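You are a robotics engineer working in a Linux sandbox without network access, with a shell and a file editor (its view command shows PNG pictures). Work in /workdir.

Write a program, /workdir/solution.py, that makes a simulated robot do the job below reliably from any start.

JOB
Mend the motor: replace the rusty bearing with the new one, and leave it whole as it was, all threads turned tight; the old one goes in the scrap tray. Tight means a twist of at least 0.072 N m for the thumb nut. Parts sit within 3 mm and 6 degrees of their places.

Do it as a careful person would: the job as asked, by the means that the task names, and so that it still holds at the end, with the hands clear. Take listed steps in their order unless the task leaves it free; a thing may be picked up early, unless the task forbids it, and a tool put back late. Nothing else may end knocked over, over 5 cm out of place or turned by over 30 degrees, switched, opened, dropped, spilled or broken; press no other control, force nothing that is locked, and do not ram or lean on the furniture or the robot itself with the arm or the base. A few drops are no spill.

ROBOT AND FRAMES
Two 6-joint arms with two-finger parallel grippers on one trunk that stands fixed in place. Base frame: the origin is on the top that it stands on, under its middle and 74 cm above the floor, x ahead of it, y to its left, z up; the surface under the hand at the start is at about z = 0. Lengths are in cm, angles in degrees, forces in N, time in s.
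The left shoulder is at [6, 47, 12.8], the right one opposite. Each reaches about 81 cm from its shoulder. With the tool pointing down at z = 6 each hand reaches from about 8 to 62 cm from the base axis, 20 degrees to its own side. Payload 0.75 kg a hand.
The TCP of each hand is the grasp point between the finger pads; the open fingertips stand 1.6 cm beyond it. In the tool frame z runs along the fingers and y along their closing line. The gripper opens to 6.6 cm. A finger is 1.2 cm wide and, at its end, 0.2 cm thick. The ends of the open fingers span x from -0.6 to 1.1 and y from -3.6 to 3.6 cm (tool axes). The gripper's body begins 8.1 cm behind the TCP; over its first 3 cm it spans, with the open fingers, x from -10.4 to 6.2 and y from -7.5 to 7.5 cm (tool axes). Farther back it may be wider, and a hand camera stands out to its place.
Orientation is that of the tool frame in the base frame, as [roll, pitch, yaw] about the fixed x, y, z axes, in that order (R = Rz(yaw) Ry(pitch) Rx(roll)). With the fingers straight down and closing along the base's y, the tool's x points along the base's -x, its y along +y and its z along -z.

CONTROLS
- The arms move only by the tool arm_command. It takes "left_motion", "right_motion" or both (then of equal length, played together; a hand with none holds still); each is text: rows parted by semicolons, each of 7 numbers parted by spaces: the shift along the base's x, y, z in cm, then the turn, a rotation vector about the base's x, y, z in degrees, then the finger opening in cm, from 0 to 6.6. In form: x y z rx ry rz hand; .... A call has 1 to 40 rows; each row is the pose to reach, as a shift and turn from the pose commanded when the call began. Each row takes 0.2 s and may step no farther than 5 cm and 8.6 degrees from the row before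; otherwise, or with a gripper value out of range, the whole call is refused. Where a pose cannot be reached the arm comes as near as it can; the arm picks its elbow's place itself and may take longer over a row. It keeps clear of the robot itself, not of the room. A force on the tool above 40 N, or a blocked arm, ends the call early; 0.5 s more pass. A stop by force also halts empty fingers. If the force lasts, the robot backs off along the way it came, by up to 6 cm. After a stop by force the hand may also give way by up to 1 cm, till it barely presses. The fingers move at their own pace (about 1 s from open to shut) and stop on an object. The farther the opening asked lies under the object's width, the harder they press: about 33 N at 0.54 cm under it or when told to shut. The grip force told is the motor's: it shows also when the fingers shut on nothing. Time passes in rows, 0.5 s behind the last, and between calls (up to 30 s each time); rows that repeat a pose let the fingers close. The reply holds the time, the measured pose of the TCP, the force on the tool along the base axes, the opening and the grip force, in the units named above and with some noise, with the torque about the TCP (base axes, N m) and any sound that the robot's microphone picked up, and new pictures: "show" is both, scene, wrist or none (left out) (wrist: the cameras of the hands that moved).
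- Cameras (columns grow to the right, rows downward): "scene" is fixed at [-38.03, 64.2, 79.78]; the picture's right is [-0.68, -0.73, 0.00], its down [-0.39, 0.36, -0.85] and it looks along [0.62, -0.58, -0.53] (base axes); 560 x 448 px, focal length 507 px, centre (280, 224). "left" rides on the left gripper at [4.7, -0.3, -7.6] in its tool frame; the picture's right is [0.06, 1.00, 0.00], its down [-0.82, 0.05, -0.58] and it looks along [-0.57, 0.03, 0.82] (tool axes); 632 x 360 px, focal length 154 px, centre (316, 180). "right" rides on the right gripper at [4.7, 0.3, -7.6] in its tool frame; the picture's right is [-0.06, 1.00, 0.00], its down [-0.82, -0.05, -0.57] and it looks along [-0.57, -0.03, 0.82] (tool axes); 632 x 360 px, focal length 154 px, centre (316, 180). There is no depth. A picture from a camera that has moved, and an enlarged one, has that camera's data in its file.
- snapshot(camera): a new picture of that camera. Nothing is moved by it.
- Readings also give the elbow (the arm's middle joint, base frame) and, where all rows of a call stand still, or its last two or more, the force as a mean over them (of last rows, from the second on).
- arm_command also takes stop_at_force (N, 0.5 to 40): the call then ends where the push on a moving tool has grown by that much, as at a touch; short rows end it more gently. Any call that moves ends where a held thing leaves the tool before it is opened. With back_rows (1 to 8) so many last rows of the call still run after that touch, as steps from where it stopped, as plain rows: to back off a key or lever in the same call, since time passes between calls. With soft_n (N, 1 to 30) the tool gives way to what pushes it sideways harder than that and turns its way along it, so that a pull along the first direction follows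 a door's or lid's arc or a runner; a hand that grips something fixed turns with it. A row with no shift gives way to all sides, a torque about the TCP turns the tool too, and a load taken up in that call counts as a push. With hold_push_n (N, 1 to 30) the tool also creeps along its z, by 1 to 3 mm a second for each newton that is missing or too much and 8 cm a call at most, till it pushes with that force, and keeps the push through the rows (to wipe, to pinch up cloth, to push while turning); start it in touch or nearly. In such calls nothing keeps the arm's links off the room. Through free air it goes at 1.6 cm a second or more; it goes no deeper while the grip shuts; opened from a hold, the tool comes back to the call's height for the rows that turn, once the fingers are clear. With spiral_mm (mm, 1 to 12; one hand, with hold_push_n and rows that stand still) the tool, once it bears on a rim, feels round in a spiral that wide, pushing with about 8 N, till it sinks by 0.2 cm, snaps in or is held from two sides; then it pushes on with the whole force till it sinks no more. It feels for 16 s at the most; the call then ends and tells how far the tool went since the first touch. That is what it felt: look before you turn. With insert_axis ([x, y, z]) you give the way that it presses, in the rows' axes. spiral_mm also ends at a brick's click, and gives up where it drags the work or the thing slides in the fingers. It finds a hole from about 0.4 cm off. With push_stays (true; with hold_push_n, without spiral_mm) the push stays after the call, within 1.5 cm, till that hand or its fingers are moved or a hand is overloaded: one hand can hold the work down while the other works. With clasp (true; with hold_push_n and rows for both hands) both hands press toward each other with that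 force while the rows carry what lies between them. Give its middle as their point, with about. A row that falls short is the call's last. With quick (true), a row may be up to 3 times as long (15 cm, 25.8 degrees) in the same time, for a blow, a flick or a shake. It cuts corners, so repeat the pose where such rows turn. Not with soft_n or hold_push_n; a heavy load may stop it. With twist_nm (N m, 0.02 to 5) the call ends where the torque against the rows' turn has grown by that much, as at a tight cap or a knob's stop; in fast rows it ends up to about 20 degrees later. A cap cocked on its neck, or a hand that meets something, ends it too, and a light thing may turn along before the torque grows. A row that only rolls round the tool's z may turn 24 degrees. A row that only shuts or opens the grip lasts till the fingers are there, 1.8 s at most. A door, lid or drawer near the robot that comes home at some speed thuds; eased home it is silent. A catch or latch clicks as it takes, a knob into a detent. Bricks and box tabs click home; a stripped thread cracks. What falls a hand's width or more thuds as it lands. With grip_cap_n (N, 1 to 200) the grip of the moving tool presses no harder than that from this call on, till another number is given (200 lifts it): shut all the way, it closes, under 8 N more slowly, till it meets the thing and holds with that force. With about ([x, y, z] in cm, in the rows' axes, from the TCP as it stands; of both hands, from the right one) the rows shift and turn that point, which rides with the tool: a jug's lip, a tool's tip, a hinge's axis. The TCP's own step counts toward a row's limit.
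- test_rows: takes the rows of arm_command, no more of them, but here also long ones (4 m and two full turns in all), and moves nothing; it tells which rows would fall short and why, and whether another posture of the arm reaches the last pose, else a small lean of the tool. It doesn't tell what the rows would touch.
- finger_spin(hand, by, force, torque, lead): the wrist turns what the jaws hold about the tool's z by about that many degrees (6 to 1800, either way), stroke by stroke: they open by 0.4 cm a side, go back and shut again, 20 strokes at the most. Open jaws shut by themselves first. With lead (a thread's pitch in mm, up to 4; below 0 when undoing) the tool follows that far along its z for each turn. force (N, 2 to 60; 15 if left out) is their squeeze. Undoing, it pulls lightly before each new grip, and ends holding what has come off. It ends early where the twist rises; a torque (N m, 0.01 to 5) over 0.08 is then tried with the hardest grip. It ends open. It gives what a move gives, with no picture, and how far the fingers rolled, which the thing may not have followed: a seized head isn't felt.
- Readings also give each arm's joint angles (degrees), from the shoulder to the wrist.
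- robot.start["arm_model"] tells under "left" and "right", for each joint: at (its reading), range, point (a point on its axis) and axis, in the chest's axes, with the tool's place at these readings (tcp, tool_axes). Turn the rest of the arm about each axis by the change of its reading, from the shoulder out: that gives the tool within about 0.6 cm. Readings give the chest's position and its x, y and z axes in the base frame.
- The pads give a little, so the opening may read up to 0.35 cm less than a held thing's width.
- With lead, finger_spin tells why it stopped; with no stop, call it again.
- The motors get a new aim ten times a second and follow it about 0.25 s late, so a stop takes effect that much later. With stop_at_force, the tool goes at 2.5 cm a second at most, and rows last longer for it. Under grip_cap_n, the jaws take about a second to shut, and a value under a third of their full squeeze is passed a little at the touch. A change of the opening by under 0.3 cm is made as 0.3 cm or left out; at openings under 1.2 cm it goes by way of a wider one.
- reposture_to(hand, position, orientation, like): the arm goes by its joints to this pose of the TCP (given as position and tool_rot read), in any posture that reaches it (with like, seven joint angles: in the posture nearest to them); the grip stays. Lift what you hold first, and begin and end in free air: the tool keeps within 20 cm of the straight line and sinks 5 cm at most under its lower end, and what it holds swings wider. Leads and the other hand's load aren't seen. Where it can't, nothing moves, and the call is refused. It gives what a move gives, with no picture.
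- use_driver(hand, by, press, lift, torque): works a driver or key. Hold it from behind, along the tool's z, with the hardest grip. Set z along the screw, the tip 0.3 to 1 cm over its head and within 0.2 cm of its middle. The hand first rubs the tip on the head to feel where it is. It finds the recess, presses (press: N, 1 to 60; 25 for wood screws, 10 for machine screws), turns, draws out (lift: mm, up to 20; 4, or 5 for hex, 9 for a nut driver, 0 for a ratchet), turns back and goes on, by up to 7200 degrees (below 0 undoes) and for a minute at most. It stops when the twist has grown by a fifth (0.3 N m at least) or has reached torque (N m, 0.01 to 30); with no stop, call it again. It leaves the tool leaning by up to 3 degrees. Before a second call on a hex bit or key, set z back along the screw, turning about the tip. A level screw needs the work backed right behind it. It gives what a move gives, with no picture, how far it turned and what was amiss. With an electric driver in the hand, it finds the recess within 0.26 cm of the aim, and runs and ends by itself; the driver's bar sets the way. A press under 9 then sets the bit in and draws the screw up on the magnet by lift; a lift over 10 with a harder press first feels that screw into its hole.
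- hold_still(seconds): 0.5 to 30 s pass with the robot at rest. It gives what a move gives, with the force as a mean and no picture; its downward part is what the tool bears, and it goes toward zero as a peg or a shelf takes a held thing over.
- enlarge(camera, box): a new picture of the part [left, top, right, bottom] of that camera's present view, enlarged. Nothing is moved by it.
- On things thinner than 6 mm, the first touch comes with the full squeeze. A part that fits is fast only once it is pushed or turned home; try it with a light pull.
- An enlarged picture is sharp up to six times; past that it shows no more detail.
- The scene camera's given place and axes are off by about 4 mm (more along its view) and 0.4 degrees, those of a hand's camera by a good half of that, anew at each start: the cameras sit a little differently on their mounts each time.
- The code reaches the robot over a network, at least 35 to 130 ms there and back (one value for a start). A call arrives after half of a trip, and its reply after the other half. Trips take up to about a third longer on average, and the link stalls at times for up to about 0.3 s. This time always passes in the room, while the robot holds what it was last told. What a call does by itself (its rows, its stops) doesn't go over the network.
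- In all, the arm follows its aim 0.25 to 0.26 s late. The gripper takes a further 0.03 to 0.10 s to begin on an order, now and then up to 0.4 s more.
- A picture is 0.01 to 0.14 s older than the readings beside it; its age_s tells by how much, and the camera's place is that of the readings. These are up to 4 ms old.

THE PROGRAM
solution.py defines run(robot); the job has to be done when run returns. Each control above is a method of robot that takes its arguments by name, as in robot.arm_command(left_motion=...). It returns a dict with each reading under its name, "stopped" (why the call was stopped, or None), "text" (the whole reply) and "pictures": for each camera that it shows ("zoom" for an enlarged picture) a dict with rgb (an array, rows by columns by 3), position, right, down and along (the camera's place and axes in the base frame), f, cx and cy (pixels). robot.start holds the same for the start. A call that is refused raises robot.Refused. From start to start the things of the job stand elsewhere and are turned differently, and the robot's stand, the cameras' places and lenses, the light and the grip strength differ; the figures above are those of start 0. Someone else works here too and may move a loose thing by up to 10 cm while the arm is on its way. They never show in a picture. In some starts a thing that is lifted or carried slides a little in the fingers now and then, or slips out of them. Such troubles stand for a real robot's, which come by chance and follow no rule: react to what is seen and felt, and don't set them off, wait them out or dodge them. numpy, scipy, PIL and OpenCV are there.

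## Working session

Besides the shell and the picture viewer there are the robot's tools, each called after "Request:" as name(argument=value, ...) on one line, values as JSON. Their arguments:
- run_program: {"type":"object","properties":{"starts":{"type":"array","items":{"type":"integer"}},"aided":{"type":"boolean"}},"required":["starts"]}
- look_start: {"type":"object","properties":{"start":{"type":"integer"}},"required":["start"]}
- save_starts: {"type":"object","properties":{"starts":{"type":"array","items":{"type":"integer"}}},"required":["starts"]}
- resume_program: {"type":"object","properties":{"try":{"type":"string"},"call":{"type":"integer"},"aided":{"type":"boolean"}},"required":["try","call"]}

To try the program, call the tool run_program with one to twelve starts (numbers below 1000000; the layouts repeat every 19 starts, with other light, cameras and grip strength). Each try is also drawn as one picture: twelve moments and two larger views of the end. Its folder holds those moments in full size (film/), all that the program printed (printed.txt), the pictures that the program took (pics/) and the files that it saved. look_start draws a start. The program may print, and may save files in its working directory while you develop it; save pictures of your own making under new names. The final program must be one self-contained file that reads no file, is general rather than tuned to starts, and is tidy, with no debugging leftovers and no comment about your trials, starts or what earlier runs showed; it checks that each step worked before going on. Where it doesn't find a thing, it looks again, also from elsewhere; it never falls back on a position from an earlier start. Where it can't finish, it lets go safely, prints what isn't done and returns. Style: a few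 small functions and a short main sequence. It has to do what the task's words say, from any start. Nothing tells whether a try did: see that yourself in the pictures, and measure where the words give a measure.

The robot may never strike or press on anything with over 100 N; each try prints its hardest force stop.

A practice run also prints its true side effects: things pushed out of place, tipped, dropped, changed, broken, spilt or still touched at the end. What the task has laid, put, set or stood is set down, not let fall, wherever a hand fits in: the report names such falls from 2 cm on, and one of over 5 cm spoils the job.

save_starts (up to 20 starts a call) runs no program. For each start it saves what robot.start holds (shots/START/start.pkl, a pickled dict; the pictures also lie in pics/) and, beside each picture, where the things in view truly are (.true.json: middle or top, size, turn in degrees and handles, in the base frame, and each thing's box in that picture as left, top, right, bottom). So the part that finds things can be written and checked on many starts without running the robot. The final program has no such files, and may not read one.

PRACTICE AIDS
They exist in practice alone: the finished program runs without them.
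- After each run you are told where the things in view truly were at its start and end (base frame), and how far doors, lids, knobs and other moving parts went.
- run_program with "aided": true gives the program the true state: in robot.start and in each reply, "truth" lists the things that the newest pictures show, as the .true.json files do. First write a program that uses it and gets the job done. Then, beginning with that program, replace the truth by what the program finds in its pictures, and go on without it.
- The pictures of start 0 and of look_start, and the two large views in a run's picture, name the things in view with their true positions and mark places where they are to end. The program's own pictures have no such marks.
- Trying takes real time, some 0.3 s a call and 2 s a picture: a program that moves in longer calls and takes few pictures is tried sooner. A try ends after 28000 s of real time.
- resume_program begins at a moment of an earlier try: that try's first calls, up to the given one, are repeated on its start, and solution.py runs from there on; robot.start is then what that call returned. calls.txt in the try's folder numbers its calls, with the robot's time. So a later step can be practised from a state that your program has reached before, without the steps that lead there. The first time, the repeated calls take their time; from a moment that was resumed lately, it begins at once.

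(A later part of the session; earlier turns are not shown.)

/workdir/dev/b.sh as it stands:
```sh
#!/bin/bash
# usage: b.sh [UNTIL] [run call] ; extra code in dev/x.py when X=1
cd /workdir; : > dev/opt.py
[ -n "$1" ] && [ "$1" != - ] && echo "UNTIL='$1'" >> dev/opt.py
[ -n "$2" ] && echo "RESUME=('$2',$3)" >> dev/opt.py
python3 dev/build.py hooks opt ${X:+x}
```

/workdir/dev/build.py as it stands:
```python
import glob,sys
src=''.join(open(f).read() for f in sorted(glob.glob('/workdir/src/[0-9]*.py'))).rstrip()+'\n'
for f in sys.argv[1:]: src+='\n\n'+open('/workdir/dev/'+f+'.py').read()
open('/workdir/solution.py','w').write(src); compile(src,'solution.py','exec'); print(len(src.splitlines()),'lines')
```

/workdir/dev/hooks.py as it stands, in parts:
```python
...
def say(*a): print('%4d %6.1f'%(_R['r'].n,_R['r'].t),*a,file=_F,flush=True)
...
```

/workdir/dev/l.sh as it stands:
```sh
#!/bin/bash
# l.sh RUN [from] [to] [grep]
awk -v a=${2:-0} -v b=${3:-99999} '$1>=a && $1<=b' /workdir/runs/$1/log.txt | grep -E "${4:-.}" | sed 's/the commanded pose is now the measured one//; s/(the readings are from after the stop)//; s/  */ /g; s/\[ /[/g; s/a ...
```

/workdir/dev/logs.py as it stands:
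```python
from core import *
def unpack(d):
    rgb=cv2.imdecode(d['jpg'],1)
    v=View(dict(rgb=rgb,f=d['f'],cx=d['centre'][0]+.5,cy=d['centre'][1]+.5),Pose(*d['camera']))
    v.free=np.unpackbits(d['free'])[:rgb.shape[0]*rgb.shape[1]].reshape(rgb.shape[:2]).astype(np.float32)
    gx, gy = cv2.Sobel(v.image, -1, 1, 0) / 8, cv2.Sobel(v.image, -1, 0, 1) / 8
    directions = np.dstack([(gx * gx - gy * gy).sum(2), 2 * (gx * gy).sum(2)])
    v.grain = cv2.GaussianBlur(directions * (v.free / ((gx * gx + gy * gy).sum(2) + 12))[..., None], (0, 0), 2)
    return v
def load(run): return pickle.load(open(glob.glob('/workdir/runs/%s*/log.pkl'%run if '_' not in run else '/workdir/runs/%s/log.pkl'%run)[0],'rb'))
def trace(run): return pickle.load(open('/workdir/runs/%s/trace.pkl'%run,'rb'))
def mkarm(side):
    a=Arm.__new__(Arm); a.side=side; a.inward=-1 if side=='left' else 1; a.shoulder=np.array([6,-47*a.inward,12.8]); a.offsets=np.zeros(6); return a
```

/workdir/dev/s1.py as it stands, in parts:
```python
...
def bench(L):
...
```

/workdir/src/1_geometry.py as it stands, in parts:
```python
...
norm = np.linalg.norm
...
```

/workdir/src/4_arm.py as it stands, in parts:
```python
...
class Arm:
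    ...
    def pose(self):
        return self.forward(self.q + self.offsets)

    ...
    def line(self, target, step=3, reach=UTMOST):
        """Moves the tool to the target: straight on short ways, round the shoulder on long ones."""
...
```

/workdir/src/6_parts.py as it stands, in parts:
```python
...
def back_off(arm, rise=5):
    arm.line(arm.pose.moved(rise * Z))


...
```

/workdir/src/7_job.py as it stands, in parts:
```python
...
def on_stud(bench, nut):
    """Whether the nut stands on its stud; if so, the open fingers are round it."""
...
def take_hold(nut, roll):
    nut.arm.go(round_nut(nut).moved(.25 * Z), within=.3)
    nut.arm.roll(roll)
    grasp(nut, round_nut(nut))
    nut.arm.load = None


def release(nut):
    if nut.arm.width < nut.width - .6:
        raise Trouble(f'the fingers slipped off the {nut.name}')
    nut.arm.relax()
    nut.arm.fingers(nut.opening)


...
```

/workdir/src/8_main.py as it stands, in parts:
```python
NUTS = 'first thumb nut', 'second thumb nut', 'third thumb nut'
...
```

Request:
run_program(starts=[55,64,66,67,68,69,70,71,72,73,74,75], aided=true)

```text
start 55: the program ran to its end; ended at 1332 s after 1074 calls; force stops 0; side effects: none; picture: runs/053_start55/film.png
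truly, at the start (base frame, cm): new bearing middle [27.0, -14.9, 0.8], turned 36.0 degrees; fan wheel middle [25.0, 4.0, 14.8], turned -90.0 degrees; thumb nut middle [22.3, 8.7, 12.5], turned -90.0 degrees; fan cowl middle [25.0, 4.0, 14.3], turned -90.0 degrees; scrap tray top [35.1, -33.5, 0.4], turned -60.0 degrees; leaflet middle [44.6, 9.0, 13.3], turned -89.0 degrees; scrap tray middle [35.1, -33.5, 1.4], turned -60.0 degrees
truly, at the end (base frame, cm): fan wheel middle [25.0, 4.0, 14.8], turned -90.0 degrees; thumb nut middle [22.3, 8.7, 12.5], turned -78.0 degrees; fan cowl middle [25.0, 4.0, 14.3], turned -90.0 degrees; rusty bearing middle [34.7, -33.5, 1.2], turned -91.0 degrees; scrap tray top [34.4, -33.2, 0.4], turned -60.0 degrees; scrap tray middle [34.4, -33.2, 1.4], turned -60.0 degrees; leaflet middle [44.6, 9.0, 13.3], turned -89.0 degrees
finished take the hands away 1074 1331.6
[]

start 64: the program ran to its end; ended at 1415 s after 1104 calls; force stops 0; side effects: none; picture: runs/053_start64/film.png
truly, at the start (base frame, cm): new bearing middle [22.4, 17.5, 0.8], turned -71.0 degrees; fan wheel middle [20.0, 4.0, 14.8], turned -90.0 degrees; fan cowl middle [20.0, 4.0, 14.3], turned -90.0 degrees; scrap tray top [25.9, -15.0, 0.4], turned 114.0 degrees; leaflet middle [46.6, 7.2, 13.3], turned -90.0 degrees
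truly, at the end (base frame, cm): new bearing middle [20.0, 4.0, 12.2], turned -67.0 degrees; fan wheel middle [20.0, 4.0, 14.8], turned -89.0 degrees; thumb nut middle [25.4, 4.0, 12.5], turned -61.0 degrees; thumb nut middle [17.3, 8.7, 12.5], turned -79.0 degrees; fan cowl middle [20.0, 4.0, 14.3], turned -89.0 degrees; rusty bearing middle [26.2, -15.3, 1.2], turned -90.0 degrees; scrap tray top [25.9, -15.1, 0.4], turned 114.0 degrees; scrap tray middle [25.9, -15.1, 1.4], turned 114.0 degrees; leaflet middle [46.6, 7.2, 13.3], turned -90.0 degrees
finished take the hands away 1104 1415.4
['959 the fan wheel did not slide on']

start 66: the program ran to its end; ended at 1309 s after 1026 calls; force stops 0; side effects: none; picture: runs/053_start66/film.png
truly, at the start (base frame, cm): new bearing middle [38.1, -12.7, 0.8], turned 127.0 degrees; fan wheel middle [30.0, 4.0, 14.8], turned -90.0 degrees; thumb nut middle [27.3, -0.7, 12.5], turned -90.0 degrees; fan cowl middle [30.0, 4.0, 14.3], turned -90.0 degrees; scrap tray top [35.7, -26.6, 0.4], turned -107.0 degrees; scrap tray middle [35.7, -26.6, 1.4], turned -107.0 degrees; leaflet middle [50.9, 13.8, 13.3], turned -87.0 degrees
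truly, at the end (base frame, cm): new bearing middle [30.0, 4.0, 12.2], turned 130.0 degrees; fan wheel middle [30.0, 4.0, 14.8], turned -93.0 degrees; thumb nut middle [35.4, 4.0, 12.5], turned -81.0 degrees; thumb nut middle [27.3, 8.7, 12.5], turned -77.0 degrees; fan cowl middle [30.0, 4.0, 14.3], turned -91.0 degrees; rusty bearing middle [36.0, -26.3, 1.2], turned -87.0 degrees; scrap tray top [35.7, -26.6, 0.4], turned -107.0 degrees; scrap tray middle [35.7, -26.6, 1.4], turned -107.0 degrees; leaflet middle [50.9, 13.8, 13.3], turned -87.0 degrees
finished take the hands away 1026 1308.5
[]

start 67: the program ran to its end; ended at 1314 s after 1083 calls; force stops 1, the hardest at 40 N; side effects: none; picture: runs/053_start67/film.png
truly, at the start (base frame, cm): new bearing middle [26.0, -15.6, 0.8], turned 176.0 degrees; fan wheel middle [30.0, -1.0, 14.8], turned -90.0 degrees; fan cowl middle [30.0, -1.0, 14.3], turned -90.0 degrees; scrap tray top [15.6, -12.7, 0.4], turned -96.0 degrees; scrap tray middle [15.6, -12.7, 1.4], turned -96.0 degrees; leaflet middle [54.4, 4.2, 13.3], turned -84.0 degrees
truly, at the end (base frame, cm): fan wheel middle [30.0, -1.0, 14.8], turned -91.0 degrees; thumb nut middle [35.4, -1.0, 12.5], turned -83.0 degrees; thumb nut middle [27.3, -5.7, 12.5], turned -75.0 degrees; fan cowl middle [30.0, -1.0, 14.3], turned -90.0 degrees; rusty bearing middle [15.8, -13.1, 1.2], turned -87.0 degrees; scrap tray top [16.1, -13.1, 0.4], turned -94.0 degrees
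finished take the hands away 1083 1314.4
[]

start 68: the program ran to its end; ended at 1302 s after 1008 calls; force stops 0; side effects: none; picture: runs/053_start68/film.png
truly, at the start (base frame, cm): new bearing middle [23.8, -13.4, 0.8], turned -116.0 degrees; fan wheel middle [25.0, 4.0, 14.8], turned -90.0 degrees; thumb nut middle [22.3, 8.7, 12.5], turned -90.0 degrees; thumb nut middle [22.3, -0.7, 12.5], turned -90.0 degrees; fan cowl middle [25.0, 4.0, 14.3], turned -90.0 degrees; leaflet middle [48.5, 3.0, 13.3], turned -84.0 degrees; scrap tray middle [-0.2, -16.7, 1.4], turned 13.0 degrees
truly, at the end (base frame, cm): fan wheel middle [25.0, 4.0, 14.8], turned -90.0 degrees; thumb nut middle [22.3, 8.7, 12.5], turned -76.0 degrees; fan cowl middle [25.0, 4.0, 14.3], turned -91.0 degrees; rusty bearing middle [-0.3, -16.7, 1.2], turned -91.0 degrees; scrap tray top [-0.2, -16.7, 0.4], turned 13.0 degrees
finished take the hands away 1008 1301.9
[]

start 69: the program ran to its end; ended at 1413 s after 1123 calls; force stops 0; side effects: none; picture: runs/053_start69/film.png
truly, at the start (base frame, cm): new bearing middle [39.6, -17.8, 0.8], turned 56.0 degrees; fan wheel middle [35.0, -1.0, 14.8], turned -90.0 degrees; fan cowl middle [35.0, -1.0, 14.3], turned -90.0 degrees; scrap tray top [15.9, -10.9, 0.4], turned 104.0 degrees; scrap tray middle [15.9, -10.9, 1.4], turned 104.0 degrees; leaflet middle [58.5, 3.2, 13.3], turned -88.0 degrees
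truly, at the end (base frame, cm): fan wheel middle [35.0, -1.0, 14.8], turned -92.0 degrees; thumb nut middle [40.4, -1.0, 12.5], turned 18.0 degrees; thumb nut middle [32.3, -5.7, 12.5], turned -74.0 degrees; fan cowl middle [35.0, -1.0, 14.3], turned -91.0 degrees; rusty bearing middle [16.0, -11.0, 1.2], turned -90.0 degrees; scrap tray top [15.9, -10.9, 0.4], turned 104.0 degrees
finished take the hands away 1123 1413.0
[]

start 70: the program ran to its end; ended at 1345 s after 1044 calls; force stops 0; side effects: none; picture: runs/053_start70/film.png
truly, at the start (base frame, cm): new bearing middle [17.5, -2.3, 0.8], turned 57.0 degrees; fan wheel middle [35.0, 4.0, 14.8], turned -90.0 degrees; fan cowl middle [35.0, 4.0, 14.3], turned -90.0 degrees; scrap tray top [39.5, -14.5, 0.4], turned 36.0 degrees; scrap tray middle [39.5, -14.5, 1.4], turned 36.0 degrees; leaflet middle [62.2, 6.3, 13.3], turned -88.0 degrees
truly, at the end (base frame, cm): fan wheel middle [35.0, 4.0, 14.8], turned -91.0 degrees; thumb nut middle [40.4, 4.0, 12.5], turned -76.0 degrees; thumb nut middle [32.3, 8.7, 12.5], turned -84.0 degrees; thumb nut middle [32.3, -0.7, 12.5], turned -90.0 degrees; fan cowl middle [35.0, 4.0, 14.3], turned -89.0 degrees; rusty bearing middle [39.6, -14.5, 1.2], turned -88.0 degrees; scrap tray top [39.5, -14.5, 0.4], turned 36.0 degrees; scrap tray middle [39.5, -14.5, 1.4], turned 36.0 degrees
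finished take the hands away 1044 1345.4
['586 the end shield did not come up', '988 row 4 (left hand): the held thing left the t']

start 71: the program ran to its end; ended at 1300 s after 1056 calls; force stops 1, the hardest at 40 N; side effects: none; picture: runs/053_start71/film.png
truly, at the start (base frame, cm): new bearing middle [31.7, -12.0, 0.8], turned 36.0 degrees; fan wheel middle [30.0, 4.0, 14.8], turned -90.0 degrees; thumb nut middle [27.3, -0.7, 12.5], turned -90.0 degrees; fan cowl middle [30.0, 4.0, 14.3], turned -90.0 degrees; scrap tray top [21.3, -20.6, 0.4], turned -82.0 degrees; scrap tray middle [21.3, -20.6, 1.4], turned -82.0 degrees; leaflet middle [53.8, 7.3, 13.3], turned -89.0 degrees
truly, at the end (base frame, cm): fan wheel middle [30.0, 4.0, 14.8], turned -90.0 degrees; thumb nut middle [35.4, 4.0, 12.5], turned -78.0 degrees; thumb nut middle [27.3, 8.7, 12.5], turned -69.0 degrees; thumb nut middle [27.3, -0.7, 12.5], turned -78.0 degrees; fan cowl middle [30.0, 4.0, 14.3], turned -90.0 degrees; rusty bearing middle [21.2, -20.6, 1.2], turned -90.0 degrees; scrap tray top [21.4, -20.6, 0.4], turned -82.0 degrees; scrap tray middle [21.4, -20.6, 1.4], turned -82.0 degrees
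finished take the hands away 1056 1300.4
[]

start 72: the program ran to its end; ended at 1319 s after 1006 calls; force stops 0; side effects: none; picture: runs/053_start72/film.png
truly, at the start (base frame, cm): new bearing middle [42.6, -17.3, 0.8], turned -76.0 degrees; fan wheel middle [35.0, -6.0, 14.8], turned -90.0 degrees; fan cowl middle [35.0, -6.0, 14.3], turned -90.0 degrees; scrap tray top [13.5, -9.1, 0.4], turned -15.0 degrees; scrap tray middle [13.5, -9.1, 1.4], turned -15.0 degrees; leaflet middle [59.4, -4.8, 13.3], turned -97.0 degrees
truly, at the end (base frame, cm): new bearing middle [35.0, -6.0, 12.2], turned -72.0 degrees; fan wheel middle [35.0, -6.0, 14.8], turned -89.0 degrees; thumb nut middle [40.4, -6.0, 12.5], turned -79.0 degrees; thumb nut middle [32.3, -1.3, 12.5], turned -72.0 degrees; thumb nut middle [32.3, -10.7, 12.5], turned -75.0 degrees; fan cowl middle [35.0, -6.0, 14.3], turned -89.0 degrees; rusty bearing middle [13.7, -9.1, 1.2], turned -90.0 degrees; scrap tray top [13.6, -9.0, 0.4], turned -15.0 degrees
finished take the hands away 1006 1318.5
[]

start 73: the program ran to its end; ended at 1268 s after 1014 calls; force stops 0; side effects: none; picture: runs/053_start73/film.png
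truly, at the start (base frame, cm): new bearing middle [36.1, -9.1, 0.8], turned -20.0 degrees; fan wheel middle [30.0, 4.0, 14.8], turned -90.0 degrees; thumb nut middle [27.3, -0.7, 12.5], turned -90.0 degrees; fan cowl middle [30.0, 4.0, 14.3], turned -90.0 degrees; scrap tray top [15.0, -9.9, 0.4], turned 16.0 degrees; scrap tray middle [15.0, -9.9, 1.4], turned 16.0 degrees; leaflet middle [52.2, 6.7, 13.3], turned -92.0 degrees
truly, at the end (base frame, cm): fan wheel middle [30.0, 4.0, 14.8], turned -90.0 degrees; thumb nut middle [27.3, 8.7, 12.5], turned -81.0 degrees; thumb nut middle [27.3, -0.7, 12.5], turned -69.0 degrees; fan cowl middle [30.0, 4.0, 14.3], turned -90.0 degrees; rusty bearing middle [15.0, -9.9, 1.2], turned -90.0 degrees; scrap tray top [15.0, -9.9, 0.4], turned 16.0 degrees; leaflet middle [52.2, 6.7, 13.3], turned -92.0 degrees
finished take the hands away 1014 1267.8
[]

start 74: the program ran to its end; ended at 1284 s after 1040 calls; force stops 1, the hardest at 40 N; side effects: none; picture: runs/053_start74/film.png
truly, at the start (base frame, cm): new bearing middle [27.0, -14.9, 0.8], turned 36.0 degrees; fan wheel middle [25.0, 4.0, 14.8], turned -90.0 degrees; fan cowl middle [25.0, 4.0, 14.3], turned -90.0 degrees; scrap tray top [35.1, -33.5, 0.4], turned -60.0 degrees; scrap tray middle [35.1, -33.5, 1.4], turned -60.0 degrees; leaflet middle [44.6, 9.0, 13.3], turned -89.0 degrees
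truly, at the end (base frame, cm): end shield middle [25.7, 4.0, 12.1], turned -90.0 degrees; fan wheel middle [25.0, 4.0, 14.8], turned -90.0 degrees; thumb nut middle [30.4, 4.0, 12.5], turned -64.0 degrees; thumb nut middle [22.3, 8.7, 12.5], turned -79.0 degrees; fan collar middle [25.0, 4.0, 16.5], turned -89.0 degrees; fan cowl middle [25.0, 4.0, 14.3], turned -89.0 degrees; rusty bearing middle [35.2, -33.6, 1.2], turned -99.0 degrees; scrap tray top [35.2, -33.5, 0.4], turned -60.0 degrees; scrap tray middle [35.2, -33.5, 1.4], turned -60.0 degrees; leaflet middle [44.6, 9.0, 13.3], turned -89.0 degrees
finished take the hands away 1040 1284.3
['475 row 1 (right hand): the held thing left the ']

start 75: the program ran to its end; ended at 1290 s after 1022 calls; force stops 0; side effects: none; picture: runs/053_start75/film.png
truly, at the start (base frame, cm): new bearing middle [22.5, 16.2, 0.8], turned 100.0 degrees; fan wheel middle [30.0, 4.0, 14.8], turned -90.0 degrees; thumb nut middle [27.3, -0.7, 12.5], turned -90.0 degrees; fan cowl middle [30.0, 4.0, 14.3], turned -90.0 degrees; scrap tray top [28.7, -33.4, 0.4], turned -79.0 degrees; leaflet middle [54.8, 7.8, 13.3], turned -94.0 degrees; scrap tray middle [28.7, -33.4, 1.4], turned -79.0 degrees
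truly, at the end (base frame, cm): new bearing middle [30.0, 4.0, 12.2], turned 103.0 degrees; fan wheel middle [30.0, 4.0, 14.8], turned -89.0 degrees; thumb nut middle [27.3, 8.7, 12.5], turned -85.0 degrees; thumb nut middle [27.3, -0.7, 12.5], turned -102.0 degrees; fan cowl middle [30.0, 4.0, 14.3], turned -93.0 degrees; rusty bearing middle [28.9, -33.5, 1.2], turned -90.0 degrees; scrap tray top [28.7, -33.4, 0.4], turned -79.0 degrees; scrap tray middle [28.7, -33.4, 1.4], turned -79.0 degrees; leaflet middle [54.8, 7.8, 13.3], turned -94.0 degrees
finished take the hands away 1022 1289.7
[]
```

```bash
cd /workdir; cat dev/nuts.py | head -30; python3 dev/nuts.py 053 | cut -c1-220; dev/l.sh 053_start69 0 2000 "=====" | tail -9
```

```text
import sys,glob,re
for f in sorted(glob.glob('/workdir/runs/%s*/log.txt'%sys.argv[1])):
    s=open(f).read(); out=[]
    for blk in re.split(r'=====',s):
        if 'do up' not in blk.split('\n')[0]: continue
        L=blk.split('\n'); y0=[float(l.split('yaw')[-1]) for l in L if 'look' in l and ' 0.6 [' in l and 'true' in l]; y1=[float(l.split('yaw')[-1]) for l in L if 'look' in l and 'true' in l]
        tw=[l.split()[-1].replace('0.','.') for l in L if ' roll ' in l and ' roll 160' not in l]
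        n=sum(' roll 160' in l for l in L)
        out.append('%d D%s [%s]'%(n,'%.0f'%((y0[-1]-y1[-1]+180)%360-180) if y0 and y1 else '?',' '.join(tw)))
    print(f.split('/')[-2][9:],' | '.join(out))
55 7 D7 [.18 .19 .22 .18] | 7 D25 [.12 .13 .22 .26] | 7 D22 [.15 .11 .23 .25 .23]
64 7 D4 [.12 .15 .17 .16] | 7 D20 [.12 .18 .20 .25] | 7 D25 [.15 .10 .20 .25 .36]
66 7 D11 [.26 .25 .21 .14] | 7 D25 [.17 .10 .08 .12 .22 .29] | 7 D24 [.10 .17 .25 .29 .25]
67 7 D15 [.17 .09 .09 .11 .18 .21] | 7 D37 [.25 .15 .13 .06 .12] | 7 D16 [.10 .16 .18 .19 .24]
68 7 D12 [.16 .09 .17 .23 .24] | 7 D20 [.10 .12 .15 .25 .23] | 7 D21 [.11 .22 .29 .26 .15]
69 7 D6 [.10 .11 .14 .23 .26 .22] | 7 D21 [.06 .19 .21 .18 .19] | 7 D22 [.14 .12 .19 .30]
70 7 D11 [.24 .28 .21 .12] | 7 D20 [.13 .26 .29 .24] | 7 D41 [.19 .26 .28 .22]
71 7 D8 [.23 .22 .18 .11] | 7 D19 [.10 .14 .23 .28 .24] | 7 D23 [.22 .19 .13 .11 .17]
72 7 D23 [.13 .16 .19 .25] | 7 D20 [.12 .09 .21 .26 .26] | 7 D22 [.10 .13 .18 .21 .24]
73 7 D4 [.11 .14 .18 .20] | 7 D12 [.15 .17 .16 .07 .11] | 7 D20 [.14 .12 .12 .24]
74 7 D11 [.26 .24 .29 .22] | 7 D24 [.19 .10 .16 .27 .24] | 7 D21 [.11 .11 .16 .25 .22 .16]
75 7 D0 [.11 .13 .14 .17] | 7 D13 [.16 .20 .22 .16] | 7 D37 [.23 .16 .08 .09 .17 .25]
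 554 709.0 ===== 11 fit the new bearing
 607 762.0 ===== 12 fit the end shield
 652 815.3 ===== 13 do up the first
 761 954.5 ===== 14 do up the second
 855 1079.7 ===== 15 do up the third
 938 1200.3 ===== 16 fit the fan wheel
1001 1296.3 ===== 17 fit the collar
1050 1345.2 ===== 18 fit the fan cowl
1119 1405.7 ===== 19 take the hands away
```

```bash
cd /workdir; dev/l.sh 053_start69 652 765 | cut -c1-175 | tail -22; cd dev; cat > a_.py <<'E'
from logs import *
A=load('053_start69'); last=None
for e in A:
    T=[t['yaw'] for t in e['truth'] or [] if 'nut' in t['name'] and 'centre' in t and abs(t['centre'][0]-40.4)<.5 and abs(t['centre'][1]+1)<.5]
    if T and T!=last: print(e['n'],T,end='; '); last=T
E
python3 a_.py
```

```text
 664 828.9 look first l 0.4 [6.96 17.3 1.29] tilt [-0.3 0.7] yaw -34.4 0.80/0.95 rel [0.13 0.02 2.47] w1.54 true [7.4, 17.5] foot 1.3 tilt 1 yaw -8.0
 669 836.8 look first l 0.4 [40.85 -0.97 14.87] tilt [-7.1 8.7] yaw 0.7 0.85/1.00 rel [0.12 0.02 2.48] w1.54 true [40.9, -1.6] foot 14.6 tilt 9 yaw 27.0
 677 845.9 push_down [40.1 -0.13 14.82] F [1. -1.7 3.3] w1.51
 678 845.9 look first l 0.4 [40.27 -0.33 12.38] tilt [-0.4 -0.2] yaw -0.3 0.83/1.00 rel [0.19 0.02 2.46] w1.51 true [40.4, -1.0] foot 12.2 tilt 2 yaw 25.0
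 681 847.9 look first l 0.6 [40.23 -0.25 12.32] tilt [-0.6 0.8] yaw -0.4 0.75/1.00 rel [0.24 0.05 2.26] w3.02 true [40.4, -1.0] foot 12.1 tilt 0 yaw 24.0
 687 857.3 roll 160 159 [40.26 -0.25 14.11] F [-3.7 5.4 -0.3] w1.51 Tz 0.05 0.05
 693 868.5 roll 160 159 [40.21 -0.21 14.29] F [9.6 -16.6 8.7] w1.51 Tz 0.0 -0.01
 707 885.6 roll 160 159 [40.11 -0.13 14.21] F [-10.3 16.9 -2.4] w1.54 Tz 0.03 0.04
 713 896.9 roll 160 159 [40.13 -0.15 14.38] F [-1.8 0.9 -0.2] w1.54 Tz 0.01 0.02
 725 909.1 go err [-0.06 0.09 0.53] 0.6
 727 914.4 roll 160 159 [40.09 -0.12 14.73] F [-12.4 18. -1.4] w1.54 Tz -0.03 -0.02
 733 925.2 roll 160 159 [40.12 -0.14 13.87] F [-11.4 14.6 -7.1] w1.54 Tz 0.02 0.02
 742 938.0 STOP  row 11 (left hand): the torque grew by the amount asked; 
 744 939.8 roll 160 35 [40.17 -0.14 13.98] F [0.8 0.9 5.9] w1.57 Tz -0.02 0.01
 751 946.6 roll -15 -16 [40.2 -0.19 13.96] F [5.3 -7.8 1.9] w1.54 Tz 0.11 0.10
 752 947.4 roll -10 -11 [40.19 -0.19 13.96] F [3. -6.8 1.8] w1.51 Tz 0.12 0.11
 753 948.2 roll -5 -6 [40.19 -0.19 13.96] F [1.4 -4.3 0.8] w1.51 Tz 0.15 0.14
 754 948.9 roll 0 -1 [40.18 -0.18 13.95] F [-0.6 0.6 0.6] w1.51 Tz 0.25 0.23
 755 949.7 roll 5 4 [40.18 -0.19 13.95] F [3.6 -4.5 2.2] w1.51 Tz 0.25 0.26
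 756 950.5 roll 10 9 [40.17 -0.17 13.94] F [2.1 -3.7 3.4] w1.54 Tz 0.21 0.22
 760 953.4 look first l 0.5 [40.3 -0.35 11.69] tilt [-0.1 -0. ] yaw -0.4 0.74/1.00 rel [0.08 0.1 2.81] w3.05 true [40.4, -1.0] foot 11.6 tilt 0 yaw 18.0
 761 954.5 ===== 14 do up the second
93 [-90.0]; 277 [27.0]; 678 [25.0]; 681 [24.0]; 760 [18.0]; 
```

```bash
cd /workdir; cat > dev/x.py <<'E'
_du=do_up
def _yaw(nut):
    nut.arm.robot.snapshot(camera=nut.arm.side)
    T=[t for t in _R['r'].truth if 'nut' in t['name'] and 'centre' in t]
    return min(T,key=lambda t:norm(np.array(t['centre'][:2])-nut.seat.p[:2]))['yaw']
def do_up(bench,nut):
    _du(bench,nut)
    if 'third' not in nut.name: return
    for name in NUTS:
        n=bench.things[name]; arm=n.arm; on_stud(bench,n); y0=_yaw(n); take_hold(n,10); out=[(10,_yaw(n),0)]
        for roll in [*range(5,-50,-5),*range(-40,30,5)]:
            arm.roll(roll); t=-arm.pose.R[:,2]@arm.reply[arm.side+'_wrist_torque']; out.append((roll,_yaw(n),round(float(t),3)))
        say('CURVE',name.split()[0],y0,out); release(n); back_off(arm,3)
E
X=1 dev/b.sh -
```

```text
1482 lines
```

Request:
run_program(starts=[76,77,78,80,81,82,83,88,89,91,93,94], aided=true)

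```text
start 76: the program ran to its end; ended at 1507 s after 1307 calls; force stops 0; side effects: none; picture: runs/054_start76/film.png
truly, at the start (base frame, cm): new bearing middle [9.5, -6.6, 0.8], turned -85.0 degrees; fan wheel middle [25.0, -1.0, 14.8], turned -90.0 degrees; thumb nut middle [30.4, -1.0, 12.5], turned -90.0 degrees; fan cowl middle [25.0, -1.0, 14.3], turned -90.0 degrees; scrap tray top [22.8, -25.6, 0.4], turned 146.0 degrees; leaflet middle [49.1, -6.4, 13.3], turned -87.0 degrees; scrap tray middle [22.8, -25.6, 1.4], turned 146.0 degrees
truly, at the end (base frame, cm): end shield middle [25.7, -1.0, 12.1], turned -90.0 degrees; fan wheel middle [25.0, -1.0, 14.8], turned -90.0 degrees; thumb nut middle [30.4, -1.0, 12.5], turned 79.0 degrees; thumb nut middle [22.3, 3.7, 12.5], turned -77.0 degrees; thumb nut middle [22.3, -5.7, 12.5], turned -84.0 degrees; fan collar middle [25.0, -1.0, 16.5], turned -89.0 degrees; fan cowl middle [25.0, -1.0, 14.3], turned -90.0 degrees; rusty bearing middle [22.8, -25.6, 1.2], turned -90.0 degrees; scrap tray top [22.8, -25.6, 0.4], turned 146.0 degrees; scrap tray middle [22.8, -25.6, 1.4], turned 146.0 degrees; leaflet middle [49.1, -6.4, 13.3], turned -87.0 degrees
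finished take the hands away 1307 1506.9
['652 the first thumb nut is not between the finge']

start 77: the program ran to its end; ended at 1560 s after 1272 calls; force stops 0; side effects: none; picture: runs/054_start77/film.png
truly, at the start (base frame, cm): new bearing middle [26.3, -12.2, 0.8], turned -168.0 degrees; fan wheel middle [30.0, 4.0, 14.8], turned -90.0 degrees; fan cowl middle [30.0, 4.0, 14.3], turned -90.0 degrees; scrap tray top [37.4, -21.8, 0.4], turned -65.0 degrees; scrap tray middle [37.4, -21.8, 1.4], turned -65.0 degrees; leaflet middle [53.3, 12.6, 13.3], turned -88.0 degrees
truly, at the end (base frame, cm): end shield middle [30.7, 4.0, 12.1], turned -90.0 degrees; fan wheel middle [30.0, 4.0, 14.8], turned -87.0 degrees; thumb nut middle [27.3, 8.7, 12.5], turned -68.0 degrees; thumb nut middle [27.3, -0.7, 12.5], turned -84.0 degrees; fan collar middle [30.0, 4.0, 16.5], turned -89.0 degrees; fan cowl middle [30.0, 4.0, 14.3], turned -91.0 degrees; rusty bearing middle [36.9, -21.8, 1.2], turned -89.0 degrees; scrap tray top [36.7, -21.7, 0.4], turned -64.0 degrees; scrap tray middle [36.7, -21.7, 1.4], turned -64.0 degrees; leaflet middle [53.3, 12.6, 13.3], turned -88.0 degrees
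finished take the hands away 1272 1559.7
['428 row 7 (left hand): the held thing left the t']

start 78: the program ran to its end; ended at 1440 s after 1269 calls; force stops 0; side effects: none; picture: runs/054_start78/film.png
truly, at the start (base frame, cm): new bearing middle [4.1, -19.2, 0.8], turned 98.0 degrees; fan wheel middle [25.0, 4.0, 14.8], turned -90.0 degrees; thumb nut middle [22.3, 8.7, 12.5], turned -90.0 degrees; fan cowl middle [25.0, 4.0, 14.3], turned -90.0 degrees; scrap tray top [31.2, -19.5, 0.4], turned 88.0 degrees; scrap tray middle [31.2, -19.5, 1.4], turned 88.0 degrees; leaflet middle [50.7, 0.4, 13.3], turned -96.0 degrees
truly, at the end (base frame, cm): end shield middle [25.7, 4.0, 12.1], turned -90.0 degrees; fan wheel middle [25.0, 4.0, 14.8], turned -90.0 degrees; thumb nut middle [22.3, 8.7, 12.5], turned -107.0 degrees; thumb nut middle [22.3, -0.7, 12.5], turned -83.0 degrees; fan collar middle [25.0, 4.0, 16.5], turned -86.0 degrees; fan cowl middle [25.0, 4.0, 14.3], turned -93.0 degrees; rusty bearing middle [32.0, -18.9, 1.2], turned -95.0 degrees; scrap tray top [31.2, -19.5, 0.4], turned 88.0 degrees; scrap tray middle [31.2, -19.5, 1.4], turned 88.0 degrees
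finished take the hands away 1269 1440.0
[]

start 80: the program ran to its end; ended at 1469 s after 1294 calls; force stops 0; side effects: none; picture: runs/054_start80/film.png
truly, at the start (base frame, cm): new bearing middle [10.6, -2.0, 0.8], turned -22.0 degrees; fan wheel middle [30.0, -1.0, 14.8], turned -90.0 degrees; fan cowl middle [30.0, -1.0, 14.3], turned -90.0 degrees; scrap tray top [29.6, -19.4, 0.4], turned -111.0 degrees; scrap tray middle [29.6, -19.4, 1.4], turned -111.0 degrees; leaflet middle [56.8, -8.4, 13.3], turned -86.0 degrees
truly, at the end (base frame, cm): end shield middle [30.7, -1.0, 12.1], turned -90.0 degrees; fan wheel middle [30.0, -1.0, 14.8], turned -89.0 degrees; thumb nut middle [35.4, -1.0, 12.5], turned -65.0 degrees; thumb nut middle [27.3, 3.7, 12.5], turned -71.0 degrees; thumb nut middle [27.3, -5.7, 12.5], turned -87.0 degrees; fan collar middle [30.0, -1.0, 16.5], turned -88.0 degrees; fan cowl middle [30.0, -1.0, 14.3], turned -89.0 degrees; rusty bearing middle [29.9, -19.5, 1.2], turned -90.0 degrees; scrap tray top [29.6, -19.4, 0.4], turned -111.0 degrees; scrap tray middle [29.6, -19.4, 1.4], turned -111.0 degrees; leaflet middle [56.8, -8.4, 13.3], turned -86.0 degrees
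finished take the hands away 1294 1469.0
['473 the end shield is not in the hand', '476 row 1 (left hand): the held thing left the t']

start 81: the program ran to its end; ended at 1591 s after 1276 calls; force stops 0; side effects: none; picture: runs/054_start81/film.png
truly, at the start (base frame, cm): new bearing middle [20.4, -3.3, 0.8], turned 157.0 degrees; fan wheel middle [35.0, 4.0, 14.8], turned -90.0 degrees; fan cowl middle [35.0, 4.0, 14.3], turned -90.0 degrees; scrap tray top [28.6, -24.4, 0.4], turned -117.0 degrees; scrap tray middle [28.6, -24.4, 1.4], turned -117.0 degrees; leaflet middle [60.8, 12.3, 13.3], turned -94.0 degrees
truly, at the end (base frame, cm): end shield middle [35.7, 4.0, 12.1], turned -90.0 degrees; fan wheel middle [35.0, 4.0, 14.8], turned -90.0 degrees; thumb nut middle [40.4, 4.0, 12.5], turned -85.0 degrees; thumb nut middle [32.3, 8.7, 12.5], turned -85.0 degrees; thumb nut middle [32.3, -0.7, 12.5], turned -93.0 degrees; fan collar middle [35.0, 4.0, 16.5], turned -92.0 degrees; fan cowl middle [35.0, 4.0, 14.3], turned -90.0 degrees; rusty bearing middle [29.0, -24.0, 1.2], turned -90.0 degrees; scrap tray top [28.6, -24.4, 0.4], turned -117.0 degrees; scrap tray middle [28.6, -24.4, 1.4], turned -117.0 degrees; leaflet middle [60.8, 12.3, 13.3], turned -94.0 degrees
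finished take the hands away 1276 1591.0
['457 row 7 (left hand): the held thing left the t']

start 82: the program ran to its end; ended at 1574 s after 1339 calls; force stops 0; side effects: none; picture: runs/054_start82/film.png
truly, at the start (base frame, cm): new bearing middle [44.2, -11.0, 0.8], turned -172.0 degrees; fan wheel middle [35.0, -1.0, 14.8], turned -90.0 degrees; fan cowl middle [35.0, -1.0, 14.3], turned -90.0 degrees; scrap tray top [33.0, -25.4, 0.4], turned 60.0 degrees; scrap tray middle [33.0, -25.4, 1.4], turned 60.0 degrees; leaflet middle [61.5, 0.2, 13.3], turned -89.0 degrees
truly, at the end (base frame, cm): end shield middle [35.7, -1.0, 12.1], turned -90.0 degrees; fan wheel middle [35.0, -1.0, 14.8], turned -90.0 degrees; thumb nut middle [40.4, -1.0, 12.5], turned -39.0 degrees; thumb nut middle [32.3, 3.7, 12.5], turned -81.0 degrees; thumb nut middle [32.3, -5.7, 12.5], turned -75.0 degrees; fan collar middle [35.0, -1.0, 16.5], turned -90.0 degrees; fan cowl middle [35.0, -1.0, 14.3], turned -90.0 degrees; rusty bearing middle [33.2, -25.4, 1.2], turned -90.0 degrees; scrap tray top [33.0, -25.4, 0.4], turned 60.0 degrees; scrap tray middle [33.0, -25.4, 1.4], turned 60.0 degrees
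finished take the hands away 1339 1573.5
[]

start 83: the program ran to its end; ended at 1508 s after 1261 calls; force stops 0; side effects: none; picture: runs/054_start83/film.png
truly, at the start (base frame, cm): new bearing middle [22.4, 17.5, 0.8], turned -71.0 degrees; fan wheel middle [20.0, 4.0, 14.8], turned -90.0 degrees; thumb nut middle [25.4, 4.0, 12.5], turned -90.0 degrees; fan cowl middle [20.0, 4.0, 14.3], turned -90.0 degrees; scrap tray top [25.9, -15.0, 0.4], turned 114.0 degrees; leaflet middle [46.6, 7.2, 13.3], turned -90.0 degrees; scrap tray middle [25.9, -15.0, 1.4], turned 114.0 degrees
truly, at the end (base frame, cm): end shield middle [20.7, 4.1, 12.1], turned -90.0 degrees; fan wheel middle [20.0, 4.0, 14.8], turned -89.0 degrees; thumb nut middle [25.4, 4.0, 12.5], turned -71.0 degrees; thumb nut middle [17.3, 8.7, 12.5], turned -95.0 degrees; thumb nut middle [17.3, -0.7, 12.5], turned -79.0 degrees; fan cowl middle [20.0, 4.0, 14.3], turned -84.0 degrees; rusty bearing middle [26.0, -14.4, 1.2], turned -90.0 degrees; scrap tray top [25.9, -15.0, 0.4], turned 114.0 degrees; scrap tray middle [25.9, -15.0, 1.4], turned 114.0 degrees; leaflet middle [46.6, 7.2, 13.3], turned -90.0 degrees
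finished take the hands away 1261 1507.7
[]

start 88: the program ran to its end; ended at 1497 s after 1283 calls; force stops 0; side effects: none; picture: runs/054_start88/film.png
truly, at the start (base frame, cm): new bearing middle [39.6, -17.8, 0.8], turned 56.0 degrees; fan wheel middle [35.0, -1.0, 14.8], turned -90.0 degrees; fan cowl middle [35.0, -1.0, 14.3], turned -90.0 degrees; scrap tray top [15.9, -10.9, 0.4], turned 104.0 degrees; scrap tray middle [15.9, -10.9, 1.4], turned 104.0 degrees; leaflet middle [58.5, 3.2, 13.3], turned -88.0 degrees
truly, at the end (base frame, cm): end shield middle [35.7, -1.0, 12.1], turned -90.0 degrees; fan wheel middle [35.0, -1.0, 14.8], turned -90.0 degrees; thumb nut middle [40.4, -1.0, 12.5], turned -34.0 degrees; thumb nut middle [32.3, 3.7, 12.5], turned -70.0 degrees; thumb nut middle [32.3, -5.7, 12.5], turned -74.0 degrees; fan collar middle [35.0, -1.0, 16.5], turned -90.0 degrees; fan cowl middle [35.0, -1.0, 14.3], turned -91.0 degrees; rusty bearing middle [16.3, -11.3, 1.2], turned -90.0 degrees; scrap tray top [16.4, -11.2, 0.4], turned 104.0 degrees
finished take the hands away 1283 1496.9
[]

start 89: the program ran to its end; ended at 1483 s after 1266 calls; force stops 0; side effects: none; picture: runs/054_start89/film.png
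truly, at the start (base frame, cm): new bearing middle [17.5, -2.3, 0.8], turned 57.0 degrees; fan wheel middle [35.0, 4.0, 14.8], turned -90.0 degrees; fan cowl middle [35.0, 4.0, 14.3], turned -90.0 degrees; scrap tray top [39.5, -14.5, 0.4], turned 36.0 degrees; scrap tray middle [39.5, -14.5, 1.4], turned 36.0 degrees; leaflet middle [62.2, 6.3, 13.3], turned -88.0 degrees
truly, at the end (base frame, cm): end shield middle [35.7, 4.0, 12.1], turned -91.0 degrees; fan wheel middle [35.0, 4.0, 14.8], turned -90.0 degrees; thumb nut middle [40.4, 4.0, 12.5], turned -132.0 degrees; thumb nut middle [32.3, 8.7, 12.5], turned -80.0 degrees; thumb nut middle [32.3, -0.7, 12.5], turned -84.0 degrees; fan collar middle [35.0, 4.0, 16.5], turned -107.0 degrees; fan cowl middle [35.0, 4.0, 14.3], turned -89.0 degrees; rusty bearing middle [39.6, -14.1, 1.2], turned -90.0 degrees; scrap tray top [39.4, -14.5, 0.4], turned 36.0 degrees; scrap tray middle [39.4, -14.5, 1.4], turned 36.0 degrees
finished take the hands away 1266 1482.5
[]

start 91: the program ran to its end; ended at 1418 s after 1274 calls; force stops 0; side effects: none; picture: runs/054_start91/film.png
truly, at the start (base frame, cm): new bearing middle [42.6, -17.3, 0.8], turned -76.0 degrees; fan wheel middle [35.0, -6.0, 14.8], turned -90.0 degrees; fan cowl middle [35.0, -6.0, 14.3], turned -90.0 degrees; scrap tray top [13.5, -9.1, 0.4], turned -15.0 degrees; scrap tray middle [13.5, -9.1, 1.4], turned -15.0 degrees; leaflet middle [59.4, -4.8, 13.3], turned -97.0 degrees
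truly, at the end (base frame, cm): new bearing middle [35.0, -6.0, 12.2], turned -71.0 degrees; fan wheel middle [35.0, -6.0, 14.8], turned -89.0 degrees; thumb nut middle [40.4, -6.0, 12.5], turned -74.0 degrees; thumb nut middle [32.3, -1.3, 12.5], turned -81.0 degrees; thumb nut middle [32.3, -10.7, 12.5], turned -92.0 degrees; fan cowl middle [35.0, -6.0, 14.3], turned -89.0 degrees; rusty bearing middle [13.7, -9.2, 1.2], turned -92.0 degrees; scrap tray top [13.6, -9.0, 0.4], turned -15.0 degrees
finished take the hands away 1274 1418.5
['487 row 4 (right hand): the held thing left the ']

start 93: the program ran to its end; ended at 1413 s after 1265 calls; force stops 0; side effects: none; picture: runs/054_start93/film.png
truly, at the start (base frame, cm): new bearing middle [27.0, -14.9, 0.8], turned 36.0 degrees; fan wheel middle [25.0, 4.0, 14.8], turned -90.0 degrees; fan cowl middle [25.0, 4.0, 14.3], turned -90.0 degrees; scrap tray top [35.1, -33.5, 0.4], turned -60.0 degrees; scrap tray middle [35.1, -33.5, 1.4], turned -60.0 degrees; leaflet middle [44.6, 9.0, 13.3], turned -89.0 degrees
truly, at the end (base frame, cm): end shield middle [25.7, 4.0, 12.1], turned -91.0 degrees; fan wheel middle [25.0, 4.0, 14.8], turned -89.0 degrees; thumb nut middle [22.3, 8.7, 12.5], turned -72.0 degrees; thumb nut middle [22.3, -0.7, 12.5], turned -81.0 degrees; fan cowl middle [25.0, 4.0, 14.3], turned -91.0 degrees; rusty bearing middle [35.6, -33.1, 1.2], turned -99.0 degrees; scrap tray top [35.1, -33.5, 0.4], turned -60.0 degrees; scrap tray middle [35.1, -33.5, 1.4], turned -60.0 degrees; leaflet middle [44.6, 9.0, 13.3], turned -89.0 degrees
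finished take the hands away 1265 1413.2
['487 row 1 (right hand): the held thing left the ', '1143 the fan wheel did not slide on']

start 94: the program ran to its end; ended at 1464 s after 1252 calls; force stops 0; side effects: none; picture: runs/054_start94/film.png
truly, at the start (base frame, cm): new bearing middle [22.5, 16.2, 0.8], turned 100.0 degrees; fan wheel middle [30.0, 4.0, 14.8], turned -90.0 degrees; fan cowl middle [30.0, 4.0, 14.3], turned -90.0 degrees; scrap tray top [28.7, -33.4, 0.4], turned -79.0 degrees; leaflet middle [54.8, 7.8, 13.3], turned -94.0 degrees; scrap tray middle [28.7, -33.4, 1.4], turned -79.0 degrees
truly, at the end (base frame, cm): end shield middle [30.7, 4.0, 12.1], turned -91.0 degrees; fan wheel middle [30.0, 4.0, 14.8], turned -89.0 degrees; thumb nut middle [35.4, 4.0, 12.5], turned -77.0 degrees; thumb nut middle [27.3, 8.7, 12.5], turned -81.0 degrees; thumb nut middle [27.3, -0.7, 12.5], turned -82.0 degrees; fan cowl middle [30.0, 4.0, 14.3], turned -30.0 degrees; rusty bearing middle [28.6, -33.7, 1.2], turned -90.0 degrees; scrap tray top [28.7, -33.4, 0.4], turned -79.0 degrees; scrap tray middle [28.7, -33.4, 1.4], turned -79.0 degrees
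finished take the hands away 1252 1463.8
[]
```

```bash
cd /workdir; cat > /tmp/c.py <<'E'
import glob,re,numpy as np,cv2
ims=[]
for f in sorted(glob.glob('/workdir/runs/054*/log.txt')):
    im=np.full((260,400,3),255,np.uint8)
    P=lambda d,t:(int(260+d*4.5),int(170-t*450))
    cv2.line(im,P(-60,0),P(40,0),(0,0,0)); cv2.line(im,P(-60,.072),P(40,.072),(150,150,150)); cv2.line(im,P(0,-.2),P(0,.4),(0,0,0))
    for d in range(-50,31,10): cv2.line(im,P(d,-.01),P(d,.01),(0,0,0))
    for l,c in zip([l for l in open(f) if 'CURVE' in l],((0,0,255),(0,160,0),(255,0,0))):
        y0=float(l.split()[4]); out=np.array(eval(l[l.index('['):]))
        d=(y0-out[:,1]+180)%360-180
        pts=[P(a,t) for a,t in zip(d,out[:,2])]
        cv2.polylines(im,[np.array(pts[1:12])],False,c,1); cv2.polylines(im,[np.array(pts[12:])],False,c,2)
    cv2.putText(im,f.split('/')[-2],(5,15),0,.5,(0,0,0)); ims.append(im)
cv2.imwrite('/tmp/m.png',np.vstack([np.hstack(ims[i:i+3]) for i in range(0,12,3)]))
E
python3 /tmp/c.py
```

```text
(no output)
```

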